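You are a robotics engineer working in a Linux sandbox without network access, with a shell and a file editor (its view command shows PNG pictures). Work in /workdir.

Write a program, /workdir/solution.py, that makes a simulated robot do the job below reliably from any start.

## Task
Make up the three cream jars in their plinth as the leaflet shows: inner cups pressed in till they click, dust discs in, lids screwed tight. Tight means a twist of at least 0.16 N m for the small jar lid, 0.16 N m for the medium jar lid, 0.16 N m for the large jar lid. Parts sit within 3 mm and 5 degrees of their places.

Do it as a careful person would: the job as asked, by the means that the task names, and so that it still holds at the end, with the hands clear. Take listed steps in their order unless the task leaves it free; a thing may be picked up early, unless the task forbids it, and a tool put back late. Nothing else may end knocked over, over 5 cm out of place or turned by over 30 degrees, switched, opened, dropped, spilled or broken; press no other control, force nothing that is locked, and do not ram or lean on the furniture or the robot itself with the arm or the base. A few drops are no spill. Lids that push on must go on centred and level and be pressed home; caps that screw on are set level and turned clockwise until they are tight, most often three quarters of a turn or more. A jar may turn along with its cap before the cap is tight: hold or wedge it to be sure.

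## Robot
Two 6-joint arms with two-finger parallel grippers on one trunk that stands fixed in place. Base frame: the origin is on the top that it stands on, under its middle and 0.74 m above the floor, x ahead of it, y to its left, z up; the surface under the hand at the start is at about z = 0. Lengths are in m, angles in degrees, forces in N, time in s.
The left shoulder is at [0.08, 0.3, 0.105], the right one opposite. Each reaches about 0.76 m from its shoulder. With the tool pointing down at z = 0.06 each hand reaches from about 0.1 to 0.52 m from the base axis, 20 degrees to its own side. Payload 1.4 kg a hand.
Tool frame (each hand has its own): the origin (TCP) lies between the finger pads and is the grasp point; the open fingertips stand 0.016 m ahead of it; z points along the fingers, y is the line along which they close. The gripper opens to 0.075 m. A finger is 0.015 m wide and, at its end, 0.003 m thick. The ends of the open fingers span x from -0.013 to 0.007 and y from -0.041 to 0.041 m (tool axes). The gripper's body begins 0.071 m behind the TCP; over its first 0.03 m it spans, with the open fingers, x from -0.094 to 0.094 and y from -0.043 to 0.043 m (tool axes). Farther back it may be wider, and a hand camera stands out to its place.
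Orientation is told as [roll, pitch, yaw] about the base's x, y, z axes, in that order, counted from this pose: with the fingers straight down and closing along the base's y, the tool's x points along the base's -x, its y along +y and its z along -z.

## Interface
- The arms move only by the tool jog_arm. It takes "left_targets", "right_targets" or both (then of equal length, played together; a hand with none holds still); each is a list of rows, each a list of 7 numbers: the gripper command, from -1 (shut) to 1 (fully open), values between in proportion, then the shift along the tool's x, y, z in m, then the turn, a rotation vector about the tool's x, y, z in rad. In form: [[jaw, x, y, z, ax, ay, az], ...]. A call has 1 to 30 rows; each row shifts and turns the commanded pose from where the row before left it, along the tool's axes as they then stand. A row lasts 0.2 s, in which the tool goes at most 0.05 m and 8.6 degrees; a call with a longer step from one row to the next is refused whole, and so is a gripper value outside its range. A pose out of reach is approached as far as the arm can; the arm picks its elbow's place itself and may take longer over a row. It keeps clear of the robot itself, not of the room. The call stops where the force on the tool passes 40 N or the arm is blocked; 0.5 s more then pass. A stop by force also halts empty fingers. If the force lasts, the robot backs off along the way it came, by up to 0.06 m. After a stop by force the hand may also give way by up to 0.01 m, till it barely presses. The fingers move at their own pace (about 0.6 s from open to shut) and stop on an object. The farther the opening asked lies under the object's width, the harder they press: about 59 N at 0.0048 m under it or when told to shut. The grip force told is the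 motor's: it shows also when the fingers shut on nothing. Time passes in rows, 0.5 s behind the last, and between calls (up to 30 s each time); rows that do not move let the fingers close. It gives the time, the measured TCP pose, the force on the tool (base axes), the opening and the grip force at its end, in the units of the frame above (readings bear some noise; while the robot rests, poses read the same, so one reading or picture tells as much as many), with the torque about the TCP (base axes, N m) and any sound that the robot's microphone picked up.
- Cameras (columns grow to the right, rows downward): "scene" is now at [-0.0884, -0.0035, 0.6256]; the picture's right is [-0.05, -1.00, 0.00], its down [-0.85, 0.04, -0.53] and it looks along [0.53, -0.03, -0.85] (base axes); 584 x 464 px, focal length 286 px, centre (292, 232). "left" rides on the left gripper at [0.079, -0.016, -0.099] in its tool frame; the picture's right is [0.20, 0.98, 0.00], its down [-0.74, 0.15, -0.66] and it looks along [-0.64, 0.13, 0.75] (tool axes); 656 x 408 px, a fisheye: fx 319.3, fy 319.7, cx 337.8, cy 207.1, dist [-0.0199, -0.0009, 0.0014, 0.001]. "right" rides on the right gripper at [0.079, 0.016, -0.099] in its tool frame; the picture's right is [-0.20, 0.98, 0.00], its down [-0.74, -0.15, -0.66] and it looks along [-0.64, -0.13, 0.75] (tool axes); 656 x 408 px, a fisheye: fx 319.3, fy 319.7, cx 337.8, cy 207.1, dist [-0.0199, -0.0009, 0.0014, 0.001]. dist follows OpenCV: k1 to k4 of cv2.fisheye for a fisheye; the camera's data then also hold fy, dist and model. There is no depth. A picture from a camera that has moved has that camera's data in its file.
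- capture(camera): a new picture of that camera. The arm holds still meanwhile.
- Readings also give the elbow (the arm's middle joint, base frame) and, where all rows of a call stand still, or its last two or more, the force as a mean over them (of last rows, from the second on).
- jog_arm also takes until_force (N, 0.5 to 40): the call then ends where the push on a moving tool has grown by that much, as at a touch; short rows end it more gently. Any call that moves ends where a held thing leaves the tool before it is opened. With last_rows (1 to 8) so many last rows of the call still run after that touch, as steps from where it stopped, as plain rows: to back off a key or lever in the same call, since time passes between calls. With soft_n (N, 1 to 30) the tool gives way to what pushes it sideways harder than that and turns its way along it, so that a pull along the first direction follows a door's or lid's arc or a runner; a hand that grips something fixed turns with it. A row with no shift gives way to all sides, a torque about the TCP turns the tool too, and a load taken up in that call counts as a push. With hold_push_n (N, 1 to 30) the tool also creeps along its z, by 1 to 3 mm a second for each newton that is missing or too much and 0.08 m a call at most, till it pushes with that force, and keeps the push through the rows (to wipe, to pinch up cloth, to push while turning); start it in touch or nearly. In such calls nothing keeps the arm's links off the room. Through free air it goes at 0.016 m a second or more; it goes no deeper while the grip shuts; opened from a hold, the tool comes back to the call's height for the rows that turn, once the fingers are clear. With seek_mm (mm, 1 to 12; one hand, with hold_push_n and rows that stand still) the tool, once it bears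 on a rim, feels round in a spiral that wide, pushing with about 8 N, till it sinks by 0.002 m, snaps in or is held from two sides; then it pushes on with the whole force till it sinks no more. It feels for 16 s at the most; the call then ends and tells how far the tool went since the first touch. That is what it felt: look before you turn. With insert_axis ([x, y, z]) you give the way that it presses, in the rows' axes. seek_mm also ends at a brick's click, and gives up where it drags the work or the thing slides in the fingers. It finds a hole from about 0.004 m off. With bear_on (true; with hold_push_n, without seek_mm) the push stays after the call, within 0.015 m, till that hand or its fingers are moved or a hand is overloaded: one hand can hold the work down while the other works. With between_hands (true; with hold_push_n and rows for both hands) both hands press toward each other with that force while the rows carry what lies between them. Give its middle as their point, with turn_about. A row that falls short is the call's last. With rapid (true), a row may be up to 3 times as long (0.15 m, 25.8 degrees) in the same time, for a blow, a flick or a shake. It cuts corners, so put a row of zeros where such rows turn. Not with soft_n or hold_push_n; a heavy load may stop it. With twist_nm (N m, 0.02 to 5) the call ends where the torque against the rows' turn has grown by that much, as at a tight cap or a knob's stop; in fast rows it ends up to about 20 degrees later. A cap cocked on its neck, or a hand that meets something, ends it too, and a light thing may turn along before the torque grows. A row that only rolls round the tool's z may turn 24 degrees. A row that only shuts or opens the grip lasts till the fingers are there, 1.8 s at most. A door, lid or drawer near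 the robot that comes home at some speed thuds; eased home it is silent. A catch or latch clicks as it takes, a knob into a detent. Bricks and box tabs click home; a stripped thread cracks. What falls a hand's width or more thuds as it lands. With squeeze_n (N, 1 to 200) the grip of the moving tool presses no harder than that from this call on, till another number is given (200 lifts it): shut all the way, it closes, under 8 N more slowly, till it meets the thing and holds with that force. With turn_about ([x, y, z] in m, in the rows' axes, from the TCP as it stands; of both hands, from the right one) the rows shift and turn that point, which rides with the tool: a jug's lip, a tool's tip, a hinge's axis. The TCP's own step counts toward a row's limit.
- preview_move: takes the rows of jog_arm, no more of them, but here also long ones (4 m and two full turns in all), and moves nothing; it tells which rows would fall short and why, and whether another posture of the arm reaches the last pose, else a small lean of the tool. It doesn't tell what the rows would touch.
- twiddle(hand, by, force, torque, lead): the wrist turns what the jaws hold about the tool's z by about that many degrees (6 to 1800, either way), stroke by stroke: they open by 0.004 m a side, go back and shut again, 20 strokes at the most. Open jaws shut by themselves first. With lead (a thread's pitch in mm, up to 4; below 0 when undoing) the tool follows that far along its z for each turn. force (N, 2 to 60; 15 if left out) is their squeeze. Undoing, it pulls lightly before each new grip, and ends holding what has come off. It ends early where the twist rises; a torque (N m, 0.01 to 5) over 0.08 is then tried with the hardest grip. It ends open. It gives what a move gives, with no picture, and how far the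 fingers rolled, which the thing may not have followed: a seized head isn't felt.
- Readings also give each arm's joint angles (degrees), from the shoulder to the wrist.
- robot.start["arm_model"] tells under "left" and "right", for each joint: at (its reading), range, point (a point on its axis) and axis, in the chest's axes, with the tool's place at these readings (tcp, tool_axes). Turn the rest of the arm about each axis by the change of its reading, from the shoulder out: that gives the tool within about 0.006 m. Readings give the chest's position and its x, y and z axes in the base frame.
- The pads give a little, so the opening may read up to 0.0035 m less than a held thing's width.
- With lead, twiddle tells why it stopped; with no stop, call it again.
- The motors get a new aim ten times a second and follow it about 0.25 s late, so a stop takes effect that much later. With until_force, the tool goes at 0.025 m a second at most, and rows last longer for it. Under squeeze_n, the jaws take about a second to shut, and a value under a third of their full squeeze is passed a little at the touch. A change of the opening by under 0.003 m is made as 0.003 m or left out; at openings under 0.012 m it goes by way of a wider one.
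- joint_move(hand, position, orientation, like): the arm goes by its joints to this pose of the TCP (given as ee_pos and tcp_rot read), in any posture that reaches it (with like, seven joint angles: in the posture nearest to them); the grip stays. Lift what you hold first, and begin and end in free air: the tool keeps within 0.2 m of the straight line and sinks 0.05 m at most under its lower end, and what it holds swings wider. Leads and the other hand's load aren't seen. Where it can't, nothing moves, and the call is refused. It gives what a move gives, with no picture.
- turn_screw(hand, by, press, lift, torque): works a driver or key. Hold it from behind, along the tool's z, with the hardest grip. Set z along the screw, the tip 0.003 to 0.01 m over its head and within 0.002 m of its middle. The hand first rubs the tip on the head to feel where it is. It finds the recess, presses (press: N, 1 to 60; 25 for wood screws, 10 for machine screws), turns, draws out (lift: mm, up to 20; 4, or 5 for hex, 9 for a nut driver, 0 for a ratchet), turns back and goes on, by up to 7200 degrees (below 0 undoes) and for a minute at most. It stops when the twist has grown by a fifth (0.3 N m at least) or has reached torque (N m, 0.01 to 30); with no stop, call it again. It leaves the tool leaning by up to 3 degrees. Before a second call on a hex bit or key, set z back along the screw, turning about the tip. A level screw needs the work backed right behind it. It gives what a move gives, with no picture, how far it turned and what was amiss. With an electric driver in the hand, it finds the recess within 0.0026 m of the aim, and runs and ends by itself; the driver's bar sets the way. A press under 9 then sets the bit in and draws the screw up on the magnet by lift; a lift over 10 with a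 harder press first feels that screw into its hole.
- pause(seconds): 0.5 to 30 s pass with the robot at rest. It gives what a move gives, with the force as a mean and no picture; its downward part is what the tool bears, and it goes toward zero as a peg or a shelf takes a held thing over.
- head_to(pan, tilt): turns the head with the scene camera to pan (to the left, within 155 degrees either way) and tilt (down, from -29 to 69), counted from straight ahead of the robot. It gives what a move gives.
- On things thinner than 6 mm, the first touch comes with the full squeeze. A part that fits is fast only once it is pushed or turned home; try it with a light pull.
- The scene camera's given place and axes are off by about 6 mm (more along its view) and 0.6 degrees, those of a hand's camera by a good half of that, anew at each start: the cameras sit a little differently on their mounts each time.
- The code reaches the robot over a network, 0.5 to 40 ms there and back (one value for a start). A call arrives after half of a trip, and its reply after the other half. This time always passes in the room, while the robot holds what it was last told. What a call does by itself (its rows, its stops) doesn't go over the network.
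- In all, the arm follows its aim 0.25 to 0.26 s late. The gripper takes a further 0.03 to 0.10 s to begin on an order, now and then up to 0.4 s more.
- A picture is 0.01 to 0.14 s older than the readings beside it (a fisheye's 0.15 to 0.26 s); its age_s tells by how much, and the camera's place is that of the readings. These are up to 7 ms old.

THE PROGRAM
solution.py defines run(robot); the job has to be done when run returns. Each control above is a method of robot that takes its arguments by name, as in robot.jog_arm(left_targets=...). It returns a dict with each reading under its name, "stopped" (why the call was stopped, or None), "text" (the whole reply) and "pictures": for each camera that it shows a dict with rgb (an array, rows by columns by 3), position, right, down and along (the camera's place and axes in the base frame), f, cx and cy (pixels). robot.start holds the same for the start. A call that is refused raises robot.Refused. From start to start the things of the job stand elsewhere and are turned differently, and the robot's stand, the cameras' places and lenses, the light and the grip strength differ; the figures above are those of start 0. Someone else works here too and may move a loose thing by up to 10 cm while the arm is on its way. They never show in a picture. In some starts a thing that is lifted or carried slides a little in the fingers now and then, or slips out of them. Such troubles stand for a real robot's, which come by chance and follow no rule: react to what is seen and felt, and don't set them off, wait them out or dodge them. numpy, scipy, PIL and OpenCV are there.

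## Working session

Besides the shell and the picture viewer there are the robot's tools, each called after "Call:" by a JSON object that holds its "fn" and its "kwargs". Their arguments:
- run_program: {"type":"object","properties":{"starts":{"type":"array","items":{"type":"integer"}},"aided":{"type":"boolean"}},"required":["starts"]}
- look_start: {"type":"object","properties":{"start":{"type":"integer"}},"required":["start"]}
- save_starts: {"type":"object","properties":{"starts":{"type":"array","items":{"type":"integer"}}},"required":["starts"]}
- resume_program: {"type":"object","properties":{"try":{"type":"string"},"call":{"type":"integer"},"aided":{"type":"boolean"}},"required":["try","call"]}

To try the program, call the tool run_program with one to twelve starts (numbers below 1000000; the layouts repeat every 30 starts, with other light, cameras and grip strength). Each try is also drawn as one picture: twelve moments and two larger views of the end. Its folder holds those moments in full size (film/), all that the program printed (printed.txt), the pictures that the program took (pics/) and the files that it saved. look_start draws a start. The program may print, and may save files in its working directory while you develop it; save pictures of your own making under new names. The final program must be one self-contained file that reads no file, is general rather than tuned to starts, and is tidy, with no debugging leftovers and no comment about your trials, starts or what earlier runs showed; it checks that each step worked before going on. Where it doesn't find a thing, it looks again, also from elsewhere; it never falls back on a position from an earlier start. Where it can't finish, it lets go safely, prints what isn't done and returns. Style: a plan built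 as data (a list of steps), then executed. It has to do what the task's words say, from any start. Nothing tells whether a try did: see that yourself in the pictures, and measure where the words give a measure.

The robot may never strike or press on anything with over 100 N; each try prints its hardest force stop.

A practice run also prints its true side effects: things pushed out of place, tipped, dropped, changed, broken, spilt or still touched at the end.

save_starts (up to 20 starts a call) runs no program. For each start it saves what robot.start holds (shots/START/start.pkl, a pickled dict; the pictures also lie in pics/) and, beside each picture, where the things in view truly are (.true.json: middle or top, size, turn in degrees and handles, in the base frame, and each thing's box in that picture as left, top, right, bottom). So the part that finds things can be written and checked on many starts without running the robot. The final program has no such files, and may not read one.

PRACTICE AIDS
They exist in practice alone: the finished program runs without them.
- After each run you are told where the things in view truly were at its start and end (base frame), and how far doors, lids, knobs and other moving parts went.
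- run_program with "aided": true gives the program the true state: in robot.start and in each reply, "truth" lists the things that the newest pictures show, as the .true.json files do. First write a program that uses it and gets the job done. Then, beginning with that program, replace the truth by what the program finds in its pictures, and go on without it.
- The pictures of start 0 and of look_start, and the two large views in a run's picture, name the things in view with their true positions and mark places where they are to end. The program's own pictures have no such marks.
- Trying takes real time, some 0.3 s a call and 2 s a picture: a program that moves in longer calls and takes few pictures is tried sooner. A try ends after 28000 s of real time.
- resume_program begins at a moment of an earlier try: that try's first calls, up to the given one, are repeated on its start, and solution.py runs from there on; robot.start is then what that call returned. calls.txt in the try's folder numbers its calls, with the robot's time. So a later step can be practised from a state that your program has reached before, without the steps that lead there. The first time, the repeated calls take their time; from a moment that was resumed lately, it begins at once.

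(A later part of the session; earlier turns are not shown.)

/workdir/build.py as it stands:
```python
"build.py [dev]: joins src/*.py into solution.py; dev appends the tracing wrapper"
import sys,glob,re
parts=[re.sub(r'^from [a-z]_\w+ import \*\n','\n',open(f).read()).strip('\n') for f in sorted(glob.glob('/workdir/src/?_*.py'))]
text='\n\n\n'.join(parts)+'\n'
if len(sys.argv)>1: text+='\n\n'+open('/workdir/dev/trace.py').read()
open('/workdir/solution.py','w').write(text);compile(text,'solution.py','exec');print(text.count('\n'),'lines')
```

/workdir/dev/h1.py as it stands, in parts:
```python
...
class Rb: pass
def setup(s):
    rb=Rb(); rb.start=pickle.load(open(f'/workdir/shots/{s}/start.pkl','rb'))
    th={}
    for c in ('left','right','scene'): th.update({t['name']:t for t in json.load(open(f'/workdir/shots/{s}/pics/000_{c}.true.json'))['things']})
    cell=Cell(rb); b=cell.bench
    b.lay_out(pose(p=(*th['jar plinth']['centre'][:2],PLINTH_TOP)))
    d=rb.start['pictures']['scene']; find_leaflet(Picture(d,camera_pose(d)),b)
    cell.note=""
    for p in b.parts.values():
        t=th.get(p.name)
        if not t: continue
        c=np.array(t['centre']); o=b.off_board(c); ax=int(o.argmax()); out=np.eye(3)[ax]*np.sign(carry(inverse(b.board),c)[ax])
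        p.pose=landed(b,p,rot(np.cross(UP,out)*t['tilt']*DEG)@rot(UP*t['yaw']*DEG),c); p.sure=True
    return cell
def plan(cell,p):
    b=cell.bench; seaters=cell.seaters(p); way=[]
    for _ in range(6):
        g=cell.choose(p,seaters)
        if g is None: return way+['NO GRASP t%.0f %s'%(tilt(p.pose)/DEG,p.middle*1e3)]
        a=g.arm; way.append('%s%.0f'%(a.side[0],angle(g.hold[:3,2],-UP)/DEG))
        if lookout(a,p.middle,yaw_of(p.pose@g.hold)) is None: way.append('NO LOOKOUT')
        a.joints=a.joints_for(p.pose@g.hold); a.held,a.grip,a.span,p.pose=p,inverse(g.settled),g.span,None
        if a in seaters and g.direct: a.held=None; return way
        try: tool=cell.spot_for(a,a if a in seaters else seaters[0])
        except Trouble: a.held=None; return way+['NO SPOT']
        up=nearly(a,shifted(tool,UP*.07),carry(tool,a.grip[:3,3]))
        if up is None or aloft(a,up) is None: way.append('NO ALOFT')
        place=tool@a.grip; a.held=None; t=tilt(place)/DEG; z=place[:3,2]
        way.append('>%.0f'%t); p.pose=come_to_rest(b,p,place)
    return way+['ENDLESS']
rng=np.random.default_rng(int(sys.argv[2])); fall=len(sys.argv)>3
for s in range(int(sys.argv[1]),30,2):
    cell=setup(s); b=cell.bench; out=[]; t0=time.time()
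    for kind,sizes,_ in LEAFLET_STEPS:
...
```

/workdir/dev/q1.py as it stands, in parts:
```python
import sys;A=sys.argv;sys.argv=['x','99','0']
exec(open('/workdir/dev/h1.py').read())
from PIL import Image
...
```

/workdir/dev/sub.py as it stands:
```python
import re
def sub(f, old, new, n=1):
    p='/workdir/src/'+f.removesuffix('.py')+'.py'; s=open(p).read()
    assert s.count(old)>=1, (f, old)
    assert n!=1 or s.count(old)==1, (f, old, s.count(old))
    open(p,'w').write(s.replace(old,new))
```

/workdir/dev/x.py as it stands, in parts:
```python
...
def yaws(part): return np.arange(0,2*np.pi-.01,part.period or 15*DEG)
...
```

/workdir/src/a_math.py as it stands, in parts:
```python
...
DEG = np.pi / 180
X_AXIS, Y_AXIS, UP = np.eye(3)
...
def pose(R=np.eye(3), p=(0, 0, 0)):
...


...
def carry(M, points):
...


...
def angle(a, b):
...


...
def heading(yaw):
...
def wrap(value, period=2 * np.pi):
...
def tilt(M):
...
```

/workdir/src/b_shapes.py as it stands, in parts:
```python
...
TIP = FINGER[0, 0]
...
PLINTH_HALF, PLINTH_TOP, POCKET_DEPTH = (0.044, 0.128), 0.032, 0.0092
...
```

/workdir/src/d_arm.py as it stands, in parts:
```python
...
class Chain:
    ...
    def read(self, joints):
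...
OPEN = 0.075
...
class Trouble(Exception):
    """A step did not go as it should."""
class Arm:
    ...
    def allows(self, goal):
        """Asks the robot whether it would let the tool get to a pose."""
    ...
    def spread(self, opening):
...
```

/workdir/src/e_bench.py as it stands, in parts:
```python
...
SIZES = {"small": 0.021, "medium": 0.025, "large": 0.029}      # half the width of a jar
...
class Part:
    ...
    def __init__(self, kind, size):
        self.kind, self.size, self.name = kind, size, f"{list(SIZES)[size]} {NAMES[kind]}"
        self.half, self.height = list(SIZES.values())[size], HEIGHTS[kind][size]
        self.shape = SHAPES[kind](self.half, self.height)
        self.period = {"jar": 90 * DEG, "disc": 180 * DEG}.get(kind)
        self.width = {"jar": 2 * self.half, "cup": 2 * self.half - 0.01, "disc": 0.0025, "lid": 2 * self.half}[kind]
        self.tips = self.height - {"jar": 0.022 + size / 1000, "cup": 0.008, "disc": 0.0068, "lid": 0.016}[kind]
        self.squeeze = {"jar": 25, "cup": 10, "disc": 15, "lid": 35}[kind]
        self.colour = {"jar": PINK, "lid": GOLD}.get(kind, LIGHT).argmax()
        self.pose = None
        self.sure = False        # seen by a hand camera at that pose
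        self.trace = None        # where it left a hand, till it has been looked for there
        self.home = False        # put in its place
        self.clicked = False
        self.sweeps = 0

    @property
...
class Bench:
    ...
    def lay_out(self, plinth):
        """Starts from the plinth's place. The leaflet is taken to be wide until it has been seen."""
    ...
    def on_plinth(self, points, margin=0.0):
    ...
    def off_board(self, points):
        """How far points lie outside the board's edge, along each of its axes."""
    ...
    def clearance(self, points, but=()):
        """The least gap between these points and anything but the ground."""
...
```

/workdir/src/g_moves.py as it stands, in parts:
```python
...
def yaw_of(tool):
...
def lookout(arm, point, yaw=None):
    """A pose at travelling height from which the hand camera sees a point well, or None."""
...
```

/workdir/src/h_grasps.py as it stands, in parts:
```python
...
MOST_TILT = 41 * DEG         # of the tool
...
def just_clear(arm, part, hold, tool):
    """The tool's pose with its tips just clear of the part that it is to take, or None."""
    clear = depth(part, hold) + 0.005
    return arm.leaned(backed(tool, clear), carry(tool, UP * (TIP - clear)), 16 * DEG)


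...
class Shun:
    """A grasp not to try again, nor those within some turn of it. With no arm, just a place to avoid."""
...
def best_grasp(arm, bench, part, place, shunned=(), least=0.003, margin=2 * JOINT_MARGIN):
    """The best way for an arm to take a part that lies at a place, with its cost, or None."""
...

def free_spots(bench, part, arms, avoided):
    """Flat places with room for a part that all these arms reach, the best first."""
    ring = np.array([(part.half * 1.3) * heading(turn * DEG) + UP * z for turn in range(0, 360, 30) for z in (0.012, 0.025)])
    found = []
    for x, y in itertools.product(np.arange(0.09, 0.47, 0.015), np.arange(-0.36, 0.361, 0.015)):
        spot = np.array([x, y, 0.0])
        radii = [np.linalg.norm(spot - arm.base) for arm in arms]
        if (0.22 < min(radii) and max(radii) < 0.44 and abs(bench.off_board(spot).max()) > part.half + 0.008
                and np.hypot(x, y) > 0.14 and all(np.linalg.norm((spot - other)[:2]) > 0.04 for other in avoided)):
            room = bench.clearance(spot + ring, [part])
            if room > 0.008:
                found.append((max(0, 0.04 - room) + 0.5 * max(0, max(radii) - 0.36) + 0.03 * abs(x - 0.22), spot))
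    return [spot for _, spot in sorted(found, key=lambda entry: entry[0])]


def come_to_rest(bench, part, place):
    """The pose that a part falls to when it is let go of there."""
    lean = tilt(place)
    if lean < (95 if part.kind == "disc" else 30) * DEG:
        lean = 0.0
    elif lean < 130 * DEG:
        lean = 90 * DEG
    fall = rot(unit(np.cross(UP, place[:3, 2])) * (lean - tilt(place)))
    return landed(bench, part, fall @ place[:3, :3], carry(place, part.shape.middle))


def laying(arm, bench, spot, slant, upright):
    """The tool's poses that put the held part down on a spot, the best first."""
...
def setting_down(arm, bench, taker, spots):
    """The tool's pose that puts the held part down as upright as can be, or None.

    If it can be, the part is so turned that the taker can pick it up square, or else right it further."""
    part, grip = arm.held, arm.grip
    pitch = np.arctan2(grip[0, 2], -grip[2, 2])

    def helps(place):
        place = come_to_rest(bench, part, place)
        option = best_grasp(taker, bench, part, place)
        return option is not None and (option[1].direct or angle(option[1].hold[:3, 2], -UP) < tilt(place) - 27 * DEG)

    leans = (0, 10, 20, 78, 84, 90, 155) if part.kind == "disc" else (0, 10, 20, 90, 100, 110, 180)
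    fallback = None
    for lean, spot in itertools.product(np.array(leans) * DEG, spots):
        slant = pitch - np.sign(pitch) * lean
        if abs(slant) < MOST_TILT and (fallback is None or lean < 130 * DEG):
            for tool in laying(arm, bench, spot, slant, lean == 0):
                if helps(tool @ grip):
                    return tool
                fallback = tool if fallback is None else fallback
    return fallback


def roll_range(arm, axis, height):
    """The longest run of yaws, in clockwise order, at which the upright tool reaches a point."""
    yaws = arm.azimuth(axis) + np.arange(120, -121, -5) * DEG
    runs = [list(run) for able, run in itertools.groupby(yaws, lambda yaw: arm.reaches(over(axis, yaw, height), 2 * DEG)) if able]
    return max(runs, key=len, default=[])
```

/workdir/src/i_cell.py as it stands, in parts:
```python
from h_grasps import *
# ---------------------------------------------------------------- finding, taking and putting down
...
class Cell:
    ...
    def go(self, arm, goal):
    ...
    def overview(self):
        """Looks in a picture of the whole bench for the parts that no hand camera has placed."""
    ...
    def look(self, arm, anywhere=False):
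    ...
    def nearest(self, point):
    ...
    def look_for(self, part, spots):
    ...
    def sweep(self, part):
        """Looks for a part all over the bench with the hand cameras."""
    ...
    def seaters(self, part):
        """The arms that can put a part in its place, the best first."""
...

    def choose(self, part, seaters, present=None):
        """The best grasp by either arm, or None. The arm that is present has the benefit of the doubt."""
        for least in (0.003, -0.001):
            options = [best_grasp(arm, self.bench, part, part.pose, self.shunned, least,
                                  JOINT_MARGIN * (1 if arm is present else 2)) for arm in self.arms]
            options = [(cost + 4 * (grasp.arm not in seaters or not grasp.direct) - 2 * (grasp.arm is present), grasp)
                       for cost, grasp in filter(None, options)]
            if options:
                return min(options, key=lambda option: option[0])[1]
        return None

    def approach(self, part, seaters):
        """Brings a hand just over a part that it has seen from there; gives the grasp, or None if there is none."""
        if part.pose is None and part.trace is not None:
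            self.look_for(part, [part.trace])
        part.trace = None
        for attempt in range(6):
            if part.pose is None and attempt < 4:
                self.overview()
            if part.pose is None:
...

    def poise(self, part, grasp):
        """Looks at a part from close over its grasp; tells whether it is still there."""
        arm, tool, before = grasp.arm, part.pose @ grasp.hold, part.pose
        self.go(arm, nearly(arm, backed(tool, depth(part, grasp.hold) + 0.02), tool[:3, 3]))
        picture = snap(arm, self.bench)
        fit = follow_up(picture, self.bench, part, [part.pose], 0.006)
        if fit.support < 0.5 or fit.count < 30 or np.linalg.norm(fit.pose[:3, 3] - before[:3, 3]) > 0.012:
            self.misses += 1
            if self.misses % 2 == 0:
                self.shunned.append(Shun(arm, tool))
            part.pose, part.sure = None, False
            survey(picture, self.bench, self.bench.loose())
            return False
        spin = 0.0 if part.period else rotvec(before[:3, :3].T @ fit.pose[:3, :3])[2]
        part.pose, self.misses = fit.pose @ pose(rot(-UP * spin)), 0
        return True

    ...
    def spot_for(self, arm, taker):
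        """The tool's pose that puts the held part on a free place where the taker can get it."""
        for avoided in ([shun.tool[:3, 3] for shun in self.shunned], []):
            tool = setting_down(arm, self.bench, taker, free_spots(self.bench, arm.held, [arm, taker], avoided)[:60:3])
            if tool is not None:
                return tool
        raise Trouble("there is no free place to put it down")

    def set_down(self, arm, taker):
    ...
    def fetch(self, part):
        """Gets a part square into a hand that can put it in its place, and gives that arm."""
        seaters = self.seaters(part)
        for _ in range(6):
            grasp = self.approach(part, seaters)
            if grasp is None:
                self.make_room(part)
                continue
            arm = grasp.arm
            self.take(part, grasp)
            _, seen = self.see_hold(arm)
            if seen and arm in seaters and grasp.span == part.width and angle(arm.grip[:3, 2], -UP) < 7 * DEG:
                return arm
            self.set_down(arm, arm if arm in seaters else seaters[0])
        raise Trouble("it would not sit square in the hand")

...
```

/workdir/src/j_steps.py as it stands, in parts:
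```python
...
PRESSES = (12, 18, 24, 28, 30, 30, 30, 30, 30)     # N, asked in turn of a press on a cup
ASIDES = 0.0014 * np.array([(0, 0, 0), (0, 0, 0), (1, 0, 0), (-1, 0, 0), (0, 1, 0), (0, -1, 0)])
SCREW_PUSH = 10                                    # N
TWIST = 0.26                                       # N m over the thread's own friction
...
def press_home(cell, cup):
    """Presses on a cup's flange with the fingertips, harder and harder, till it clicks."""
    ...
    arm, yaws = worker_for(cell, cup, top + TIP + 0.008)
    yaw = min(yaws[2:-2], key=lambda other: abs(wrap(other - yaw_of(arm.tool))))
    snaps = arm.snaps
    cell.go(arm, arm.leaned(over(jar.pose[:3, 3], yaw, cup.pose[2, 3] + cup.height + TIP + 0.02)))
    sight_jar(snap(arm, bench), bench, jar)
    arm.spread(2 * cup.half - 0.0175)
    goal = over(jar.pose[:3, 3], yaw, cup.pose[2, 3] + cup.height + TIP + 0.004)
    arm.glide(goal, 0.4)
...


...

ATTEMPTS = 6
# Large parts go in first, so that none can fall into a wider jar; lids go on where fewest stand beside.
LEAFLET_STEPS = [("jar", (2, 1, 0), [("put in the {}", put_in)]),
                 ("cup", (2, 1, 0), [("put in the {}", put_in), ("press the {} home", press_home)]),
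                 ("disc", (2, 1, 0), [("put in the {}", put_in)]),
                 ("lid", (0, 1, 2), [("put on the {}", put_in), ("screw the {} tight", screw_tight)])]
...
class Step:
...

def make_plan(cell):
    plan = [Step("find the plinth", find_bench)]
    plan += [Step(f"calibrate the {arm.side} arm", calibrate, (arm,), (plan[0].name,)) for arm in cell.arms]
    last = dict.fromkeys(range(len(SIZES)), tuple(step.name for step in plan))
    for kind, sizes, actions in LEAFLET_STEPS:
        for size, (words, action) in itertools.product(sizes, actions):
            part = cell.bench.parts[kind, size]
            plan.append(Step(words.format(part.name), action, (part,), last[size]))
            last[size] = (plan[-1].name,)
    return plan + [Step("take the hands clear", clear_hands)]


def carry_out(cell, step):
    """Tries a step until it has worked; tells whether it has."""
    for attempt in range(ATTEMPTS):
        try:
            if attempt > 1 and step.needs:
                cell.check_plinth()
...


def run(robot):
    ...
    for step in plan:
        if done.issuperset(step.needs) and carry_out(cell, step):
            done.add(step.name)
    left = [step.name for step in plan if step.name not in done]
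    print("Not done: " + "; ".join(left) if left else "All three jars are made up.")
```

```bash
cd /workdir && for s in 16 1; do echo == $s; grep -E "STEP|DONE|set down|poise False|lower False|DISALL" runs/026_start$s/log.txt | awk '/STEP/{a=$1; n=""; next} /DONE/{ if ($1-a>70) print $1-a, $0, n; next} {n=n" | "$3" "$4}' | cut -c1-220; done; grep -h "lower" runs/026_start*/log.txt | grep -B0 -A1 "lower False" | cut -c1-150 | head -50
```

```text
== 16
112 166 212 DONE put in the large outer jar real 260  | set down | lower False
79 245 295 DONE put in the medium outer jar real 351  | set down
145 390 414 DONE put in the small outer jar real 521  | lower False | lower False | lower False | lower False
122 782 821 DONE put in the medium dust disc real 1032  | lower False | lower False | lower False
86 868 916 DONE put in the small dust disc real 1131  | set down
132 1000 1057 DONE put on the small jar lid real 1335  | set down | lower False
== 1
77 130 185 DONE put in the large outer jar real 215  | set down
81 211 271 DONE put in the medium outer jar real 321  | set down
91 430 512 DONE put in the medium inner cup real 598  | set down
81 598 695 DONE put in the large dust disc real 811  | set down
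87 685 795 DONE put in the medium dust disc real 921  | set down
91 776 902 DONE put in the small dust disc real 1048  | set down
110 886 1041 DONE put on the small jar lid real 1234  | set down
98 1017 1213 DONE put on the medium jar lid real 1493  | set down
212 275   lower False jar [0. 0. 0.] [-0.   0.1  9.3] l p[353.9 136.4  62.4] ff22.5 q6 25 room 22 F[-0.5, 0.5, 5.8] M-0.02 w41.7
236 292   lower True jar [0. 0. 0.] [-0.2  0.3 -0. ] l p[353.7 136.7  53.1] ff21.8 q6 25 room 24 F[1.34, 0.29, 3.54] M0.0 w41.7
--
489 567   lower False disc [0. 0. 0.] [-0.8  0.2  3.5] r p[355.6 -23.3  92.9] ff19.2 q6 -62 room 8 F[1.11, 1.1, 4.61] M0.04 w2.3
512 584   lower True disc [0. 0. 0.] [ 0.2  0.  -0.9] r p[356.5 -23.3  88.5] ff19.5 q6 -72 room 10 F[3.03, 1.04, 4.7] M-0.01 w2.3
--
291 351   lower False jar [0. 0. 0.] [ 0.  -0.6  8.8] l p[301.1   5.3  66.3] ff25.2 q6 -35 room 19 F[-0.8, 1.8, -0.1] M0.01 w49.8
311 366   lower True jar [0. 0. 0.] [ 0.8 -0.8  3.3] l p[302.    5.   60.7] ff24.7 q6 -35 room 20 F[1.96, -3.12, 4.2] M0.06 w49.8
--
128 183   lower False jar [0. 0. 0.] [-0.7  0.2  8. ] r p[ 349.3 -133.6   65.8] ff21.9 q6 -23 room 14 F[-0.5, 0.5, 3.4] M0.0 w57.8
158 205   lower True jar [0. 0. 0.] [ 0.8 -0.3 -1.6] r p[ 350.6 -134.2   56.3] ff22.6 q6 -23 room 16 F[1.26, 0.99, 2.58] M0.02 w58.0
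--
295 345   lower False jar [0. 0. 0.] [ 0.2  0.1 10.3] l p[354.2  26.3  64.1] ff21.4 q6 36 room 12 F[-0.1, 0.2, 3.7] M0.03 w41.8
316 360   lower False jar [0. 0. 0.] [-0.9 -0.3 10. ] l p[353.1  25.8  63.9] ff21.5 q6 35 room 12 F[-0.7, -0.1, 2.1] M0.04 w41.8
336 374   lower False jar [-1.4  0.  -0. ] [-1.8  0.6 10.7] l p[352.2  26.7  64.4] ff21.0 q6 36 room 12 F[-1.6, 1.3, 2.1] M-0.03 w41.8
354 387   lower False jar [ 1.4 -0.   0. ] [ 1.8  0.4 10.8] l p[355.7  26.6  64.6] ff22.0 q6 36 room 12 F[-0.8, 2.1, 2.6] M0.01 w41.8
382 408   lower True jar [ 0.1  1.4 -0. ] [-0.1  1.9  1.2] l p[353.7  28.   54.9] ff21.3 q6 36 room 15 F[2.21, -1.4, 3.7] M0.01 w41.8
--
697 757   lower False disc [0. 0. 0.] [-0.3  0.3  3.6] r p[351.9 -51.1  90.9] ff15.3 q6 1 room 11 F[1.38, 2.53, 5.36] M-0.04 w2.5
729 781   lower False disc [0. 0. 0.] [-0.3  0.2  3.4] r p[351.8 -51.2  90.7] ff15.7 q6 2 room 12 F[0.85, 1.58, 6.12] M0.0 w2.5
758 802   lower False disc [-1.1 -0.9 -0.2] [-0.3 -0.8  4.3] r p[351.9 -52.   91.3] ff15.6 q6 2 room 12 F[-2.3, -0.8, 2.7] M0.02 w2.5
774 814   lower True disc [1.1 0.8 0.2] [ 1.4  1.6 -0.8] r p[353.4 -49.8  86.3] ff15.4 q6 2 room 14 F[2.29, 2.11, 2.86] M-0.03 w2.5
--
948 1008   lower False lid [0. 0. 0.] [-0.1 -0.6  6.6] l p[354.2  26.7  83.3] ff29.5 q6 94 room 11 F[2.53, -1.45, 4.71] M0.01 w40.9
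988 1037   lower True lid [0. 0. 0.] [ 0.8 -0.1  3.8] l p[355.1  27.5  80.1] ff29.2 q6 94 room 11 F[2.11, -1.47, 5.22] M0.03 w40.9
--
167 221   lower False jar [0. 0. 0.] [-0.1  0.2  7.5] l p[289.6 -47.9  65.3] ff21.5 q6 -31 room 12 F[-0.5, 1.6, -0.3] M0.0 w49.9
185 235   lower True jar [0. 0. 0.] [ 0.2 -0.8 -2.2] l p[290.1 -49.   55.6] ff21.3 q6 -31 room 14 F[0.74, -1.03, 2.7] M0.02 w49.9
--
701 810   lower False disc [0. 0. 0.] [0.5 0.5 6.5] r p[289.5  29.   88.6] ff19.5 q6 57 room 8 F[0.0, -0.8, 0.7] M0.0 w2.3
716 824   lower True disc [0. 0. 0.] [ 0.9 -0.3 -0.9] r p[291.2  27.5  81.1] ff19.6 q6 -50 room 8 F[3.3, 3.03, 4.39] M0.01 w2.3
--
176 218   lower False jar [0. 0. 0.] [ 0.6 -0.6 10.3] l p[340.4 122.4  63.5] ff26.0 q6 28 room 25 F[1.5, -0.9, 4.8] M-0.05 w41.7
199 235   lower True jar [0. 0. 0.] [0.  0.6 0.6] l p[340.  123.3  53.7] ff26.4 q6 28 room 26 F[0.15, 0.62, 3.85] M0.02 w41.7
--
980 1170   lower False lid [0. 0. 0.] [ 0.6  0.2 12.4] r p[342.3 -37.   97.3] ff29.7 q6 94 room 16 F[-2.0, -2.4, -0.7] M0.03 w56.4
1000 1185   lower True lid [0. 0. 0.] [0.3 0.1 5.2] r p[341.6 -36.8  89.4] ff29.6 q6 94 room 19 F[1.39, 2.07, 4.45] M0.0 w56.4
--
213 288   lower False jar [0. 0. 0.] [0.6 0.5 7.6] r p[345.1 -48.4  64.7] ff23.5 q6 -35 room 18 F[-0.4, -0.5, 0.0] M0.02 w49.9
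234 304   lower True jar [0. 0. 0.] [ 0.5 -0.2 -1.3] r p[345.  -49.1  55.9] ff23.9 q6 -34 room 20 F[1.23, 1.0, 3.38] M0.01 w49.9
--
897 1108   lower False lid [0. 0. 0.] [-0.1 -0.2  8.4] r p[ 344.9 -132.8   91.3] ff30.7 q6 99 room 19 F[-2.4, -1.2, 2.2] M-0.04 w56.3
918 1124   lower True lid [0. 0. 0.] [0.3 0.2 5.3] r p[ 345.2 -132.4   88.2] ff30.0 q6 98 room 20 F[1.37, 1.13, 5.82] M-0.03 w56.3
--
841 1019   lower False lid [0. 0. 0.] [1.3 0.  8.9] r p[ 350.1 -122.9   93. ] ff30.5 q6 93 room 19 F[-0.3, 2.0, 4.5] M-0.02 w56.7
860 1033   lower False lid [0. 0. 0.] [ 0.4 -0.2  9.7] r p[ 349.2 -122.9   93.7] ff30.6 q6 93 room 19 F[-0.4, -0.4, 2.9] M0.0 w56.7
888 1053   lower True lid [ 0.9 -1.1 -0. ] [ 1.2 -0.7  5.2] r p[ 350.  -123.5   89.3] ff30.4 q6 93 room 20 F[0.91, 1.07, 5.14] M-0.06 w56.7
```

```bash
cd /workdir && cat > /tmp/e.py <<'E'
exec(open('/workdir/dev/sub.py').read())
s=open('/workdir/src/h_grasps.py').read()
a,b=s.index('def free_spots('),s.index('def come_to_rest')
s=s[:a]+'''def free_spots(bench, part, arm, taker, avoided):
    """Some flat places with room for a part that both arms reach, the best first."""
    ring = np.array([1.3 * part.half * heading(turn * DEG) + UP * z
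                     for turn in range(0, 360, 30) for z in (0.012, 0.025)])
    found, spots = [], []
    for x, y in itertools.product(np.arange(0.08, 0.47, 0.008), np.arange(-0.36, 0.361, 0.015)):
        spot, beyond = np.array([x, y, 0.0]), bench.off_board((x, y, 0.0)).max()
        radii = [np.linalg.norm(spot - other.base) for other in (arm, taker)]
        flat = not -0.018 < beyond < 1.3 * part.half + 0.003
        if (flat and min(radii) > 0.22 and radii[0] < 0.44 and radii[1] < 0.5 and np.hypot(x, y) > 0.12
                and all(np.linalg.norm((spot - other)[:2]) > 0.04 for other in avoided)):
            room = bench.clearance(spot + ring, [part])
            if room > 0.006:
                found.append((max(0, 0.04 - room) + 0.5 * max(0, max(radii) - 0.36) + 0.03 * abs(x - 0.22)
                              + max(0, part.half + 0.008 - abs(beyond)), spot))
    for _, spot in sorted(found, key=lambda entry: entry[0]):
        if len(spots) < 20 and all(np.linalg.norm(spot - other) > 0.024 for other in spots):
            spots.append(spot)
    return spots


'''+s[b:]
a,b=s.index('    def helps(place):'),s.index('def roll_range')
s=s[:a]+'''    leans = (0, 10, 20, 78, 84, 90, 155) if part.kind == "disc" else (0, 10, 20, 90, 100, 110, 180)
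    takeable = anywhere = None
    for lean, spot in itertools.product(np.array(leans) * DEG, spots):
        slant = pitch - np.sign(pitch) * lean
        if abs(slant) < MOST_TILT and (anywhere is None or lean < 130 * DEG):
            for tool in laying(arm, bench, spot, slant, lean == 0):
                place = come_to_rest(bench, part, tool @ grip)
                _, grasp = best_grasp(taker, bench, part, place) or (None, None)
                if grasp and (grasp.direct or angle(grasp.hold[:3, 2], -UP) < tilt(place) - 27 * DEG):
                    return tool
                takeable = tool if grasp and takeable is None else takeable
                anywhere = tool if anywhere is None else anywhere
    return anywhere if takeable is None else takeable


'''+s[b:]
s=s.replace('''    pitch = np.arctan2(grip[0, 2], -grip[2, 2])

''','''    pitch = np.arctan2(grip[0, 2], -grip[2, 2])
''')
open('/workdir/src/h_grasps.py','w').write(s)
sub('h_grasps','carry(tool, UP * (TIP - clear)), 16 * DEG)','carry(tool, UP * (TIP - clear)), 18 * DEG, 3 * DEG)')
sub('i_cell','''            tool = setting_down(arm, self.bench, taker, free_spots(self.bench, arm.held, [arm, taker], avoided)[:60:3])''',
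'''            tool = setting_down(arm, self.bench, taker, free_spots(self.bench, arm.held, arm, taker, avoided))''')
sub('i_cell','''    def choose(self, part, seaters, present=None):''','''    def choose(self, part, seaters, favourite=None, present=None):''')
sub('i_cell','''            options = [(cost + 4 * (grasp.arm not in seaters or not grasp.direct) - 2 * (grasp.arm is present), grasp)
                       for cost, grasp in filter(None, options)]
''','''            options = [(cost + 4 * (grasp.arm not in seaters or not grasp.direct)
                        - 2 * (grasp.arm is present) - 8 * (grasp.arm is favourite), grasp)
                       for cost, grasp in filter(None, options)]
''')
s=open('/workdir/src/i_cell.py').read()
a,b=s.index('    def approach('),s.index('    def poise(')
s=s[:a]+'''    def choose_here(self, part, seaters, favourite, arm):
        """The same with a hand over the part: its fingers are set, and the robot has agreed to its grasp."""
        while (grasp := self.choose(part, seaters, favourite, arm)) and grasp.arm is arm:
            if abs(arm.jaw - grasp.opening) > 0.001:
                arm.spread(grasp.opening)
            if arm.allows(part.pose @ grasp.hold):
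                break
            self.shunned.append(Shun(arm, part.pose @ grasp.hold, 10 * DEG))
        return grasp

    def approach(self, part, seaters, favourite=None):
        """Brings a hand just over a part that it has seen from there; gives the grasp, or None if there is none."""
        if part.pose is None and part.trace is not None:
            self.look_for(part, [part.trace])
        part.trace = None
        for attempt in range(6):
            if part.pose is None and attempt < 4:
                self.overview()
            if part.pose is None:
                self.sweep(part)
            spot, grasp = part.middle, self.choose(part, seaters, favourite)
            arm = grasp.arm if grasp else self.nearest(spot)
            self.go(arm, lookout(arm, spot, grasp and yaw_of(part.pose @ grasp.hold)))
            if arm.jaw < OPEN:
                arm.spread(OPEN)
            if part not in self.look(arm, self.bench.on_plinth(spot)) and not part.sure:
                self.decoys.append(spot)
                part.pose = None
                continue
            grasp = self.choose_here(part, seaters, favourite, arm)
            if grasp is None:
                return None
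            if grasp.arm is not arm:
                favourite = grasp.arm
            elif np.linalg.norm(part.middle - spot) < 0.04 and self.poise(part, grasp):
                return grasp
        raise Trouble("it is never where it was seen")

'''+s[b:]
open('/workdir/src/i_cell.py','w').write(s)
sub('i_cell','''        seaters = self.seaters(part)
        for _ in range(6):
            grasp = self.approach(part, seaters)
''','''        seaters, handed_to = self.seaters(part), None
        for _ in range(6):
            grasp = self.approach(part, seaters, handed_to)
''')
sub('i_cell','''            self.set_down(arm, arm if arm in seaters else seaters[0])
''','''            handed_to = None if arm in seaters else seaters[0]
            self.set_down(arm, handed_to or arm)
''')
sub('e_bench','''        self.clicked = False
''','''        self.clicked = False
        self.presses = []        # the yaws at which a hand has pressed on it
''')
sub('j_steps','''    yaw = min(yaws[2:-2], key=lambda other: abs(wrap(other - yaw_of(arm.tool))))
    snaps = arm.snaps
''','''    yaw = min(yaws[2:-2], key=lambda other: abs(wrap(other - yaw_of(arm.tool)))
              + sum(4 * max(0, 70 * DEG - abs(wrap(other - old, np.pi))) for old in cup.presses))
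    cup.presses.append(yaw)
    snaps = arm.snaps
''')
sub('j_steps','''ASIDES = 0.0014 * np.array([(0, 0, 0), (0, 0, 0), (1, 0, 0), (-1, 0, 0), (0, 1, 0), (0, -1, 0)])
''','''# Where a part is aimed, one try after another, from the middle of its seat (m, in the tool's axes).
ASIDES = [offset * heading(turn * DEG) for offset, turns in
          ((0, (0, 0)), (0.0014, (90, 270, 0, 180)), (0.0024, (45, 225, 135, 315))) for turn in turns]
''')
sub('j_steps','ATTEMPTS = 6','ATTEMPTS = 5')
s=open('/workdir/src/j_steps.py').read()
a,b=s.index('def make_plan('),s.index('def carry_out(')
s=s[:a]+'''def make_plan(cell):
    """The steps in order. Each comes again at the end of its stage and of the job, in case it is still open."""
    plan = [Step("find the plinth", find_bench)]
    plan += [Step(f"calibrate the {arm.side} arm", calibrate, (arm,), (plan[0].name,)) for arm in cell.arms]
    last, stages = dict.fromkeys(range(len(SIZES)), tuple(step.name for step in plan)), []
    for kind, sizes, actions in LEAFLET_STEPS:
        stage = []
        for size, (words, action) in itertools.product(sizes, actions):
            part = cell.bench.parts[kind, size]
            stage.append(Step(words.format(part.name), action, (part,), last[size]))
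            last[size] = (stage[-1].name,)
        plan += 2 * stage
        stages += stage
    return plan + stages + [Step("take the hands clear", clear_hands)]


'''+s[b:]
s=s.replace('''        if done.issuperset(step.needs) and carry_out(cell, step):''','''        if step.name not in done and done.issuperset(step.needs) and carry_out(cell, step):''')
s=s.replace('''    left = [step.name for step in plan if step.name not in done]''','''    left = dict.fromkeys(step.name for step in plan if step.name not in done)''')
open('/workdir/src/j_steps.py','w').write(s)
s=open('/workdir/dev/h1.py').read()
s=s.replace("seaters=cell.seaters(p); way=[]","seaters=cell.seaters(p); way=[]; fav=None").replace("g=cell.choose(p,seaters)","g=cell.choose(p,seaters,fav)").replace("        try: tool=cell.spot_for","        fav=None if a in seaters else seaters[0]\n        try: tool=cell.spot_for")
s=s.replace("b.lay_out(pose(p=(*th['jar plinth']['centre'][:2],PLINTH_TOP)))","b.lay_out(pose(p=(*th['jar plinth']['centre'][:2]+SH[:2],PLINTH_TOP)))").replace("c=np.array(t['centre']);","c=np.array(t['centre'])+SH;").replace("def setup(s):\n","def setup(s,SH=np.zeros(3)):\n")
s=s.replace("cell=setup(s); b=cell.bench; out=[]","cell=setup(s,rng.normal(0,.006,3)*[1,1,0]); b=cell.bench; out=[]")
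open('/workdir/dev/h1.py','w').write(s)
E
python3 /tmp/e.py && python3 build.py dev && for seed in 1 2; do (OMP_NUM_THREADS=1 python3 dev/h1.py 0 $seed > /tmp/h0.txt & OMP_NUM_THREADS=1 python3 dev/h1.py 1 $seed > /tmp/h1.txt; wait; cat /tmp/h0.txt /tmp/h1.txt | awk 'NF>2 || $2+0>9'); done
```

```text
2300 lines
22 7s  mcup r90 >90 r52 >20 r0
19 5s  scup l90 >90 l52 >20 l0
22 6s  mcup r90 >90 l52 >20 r0
19 5s  scup l90 >90 l52 >20 l0
```

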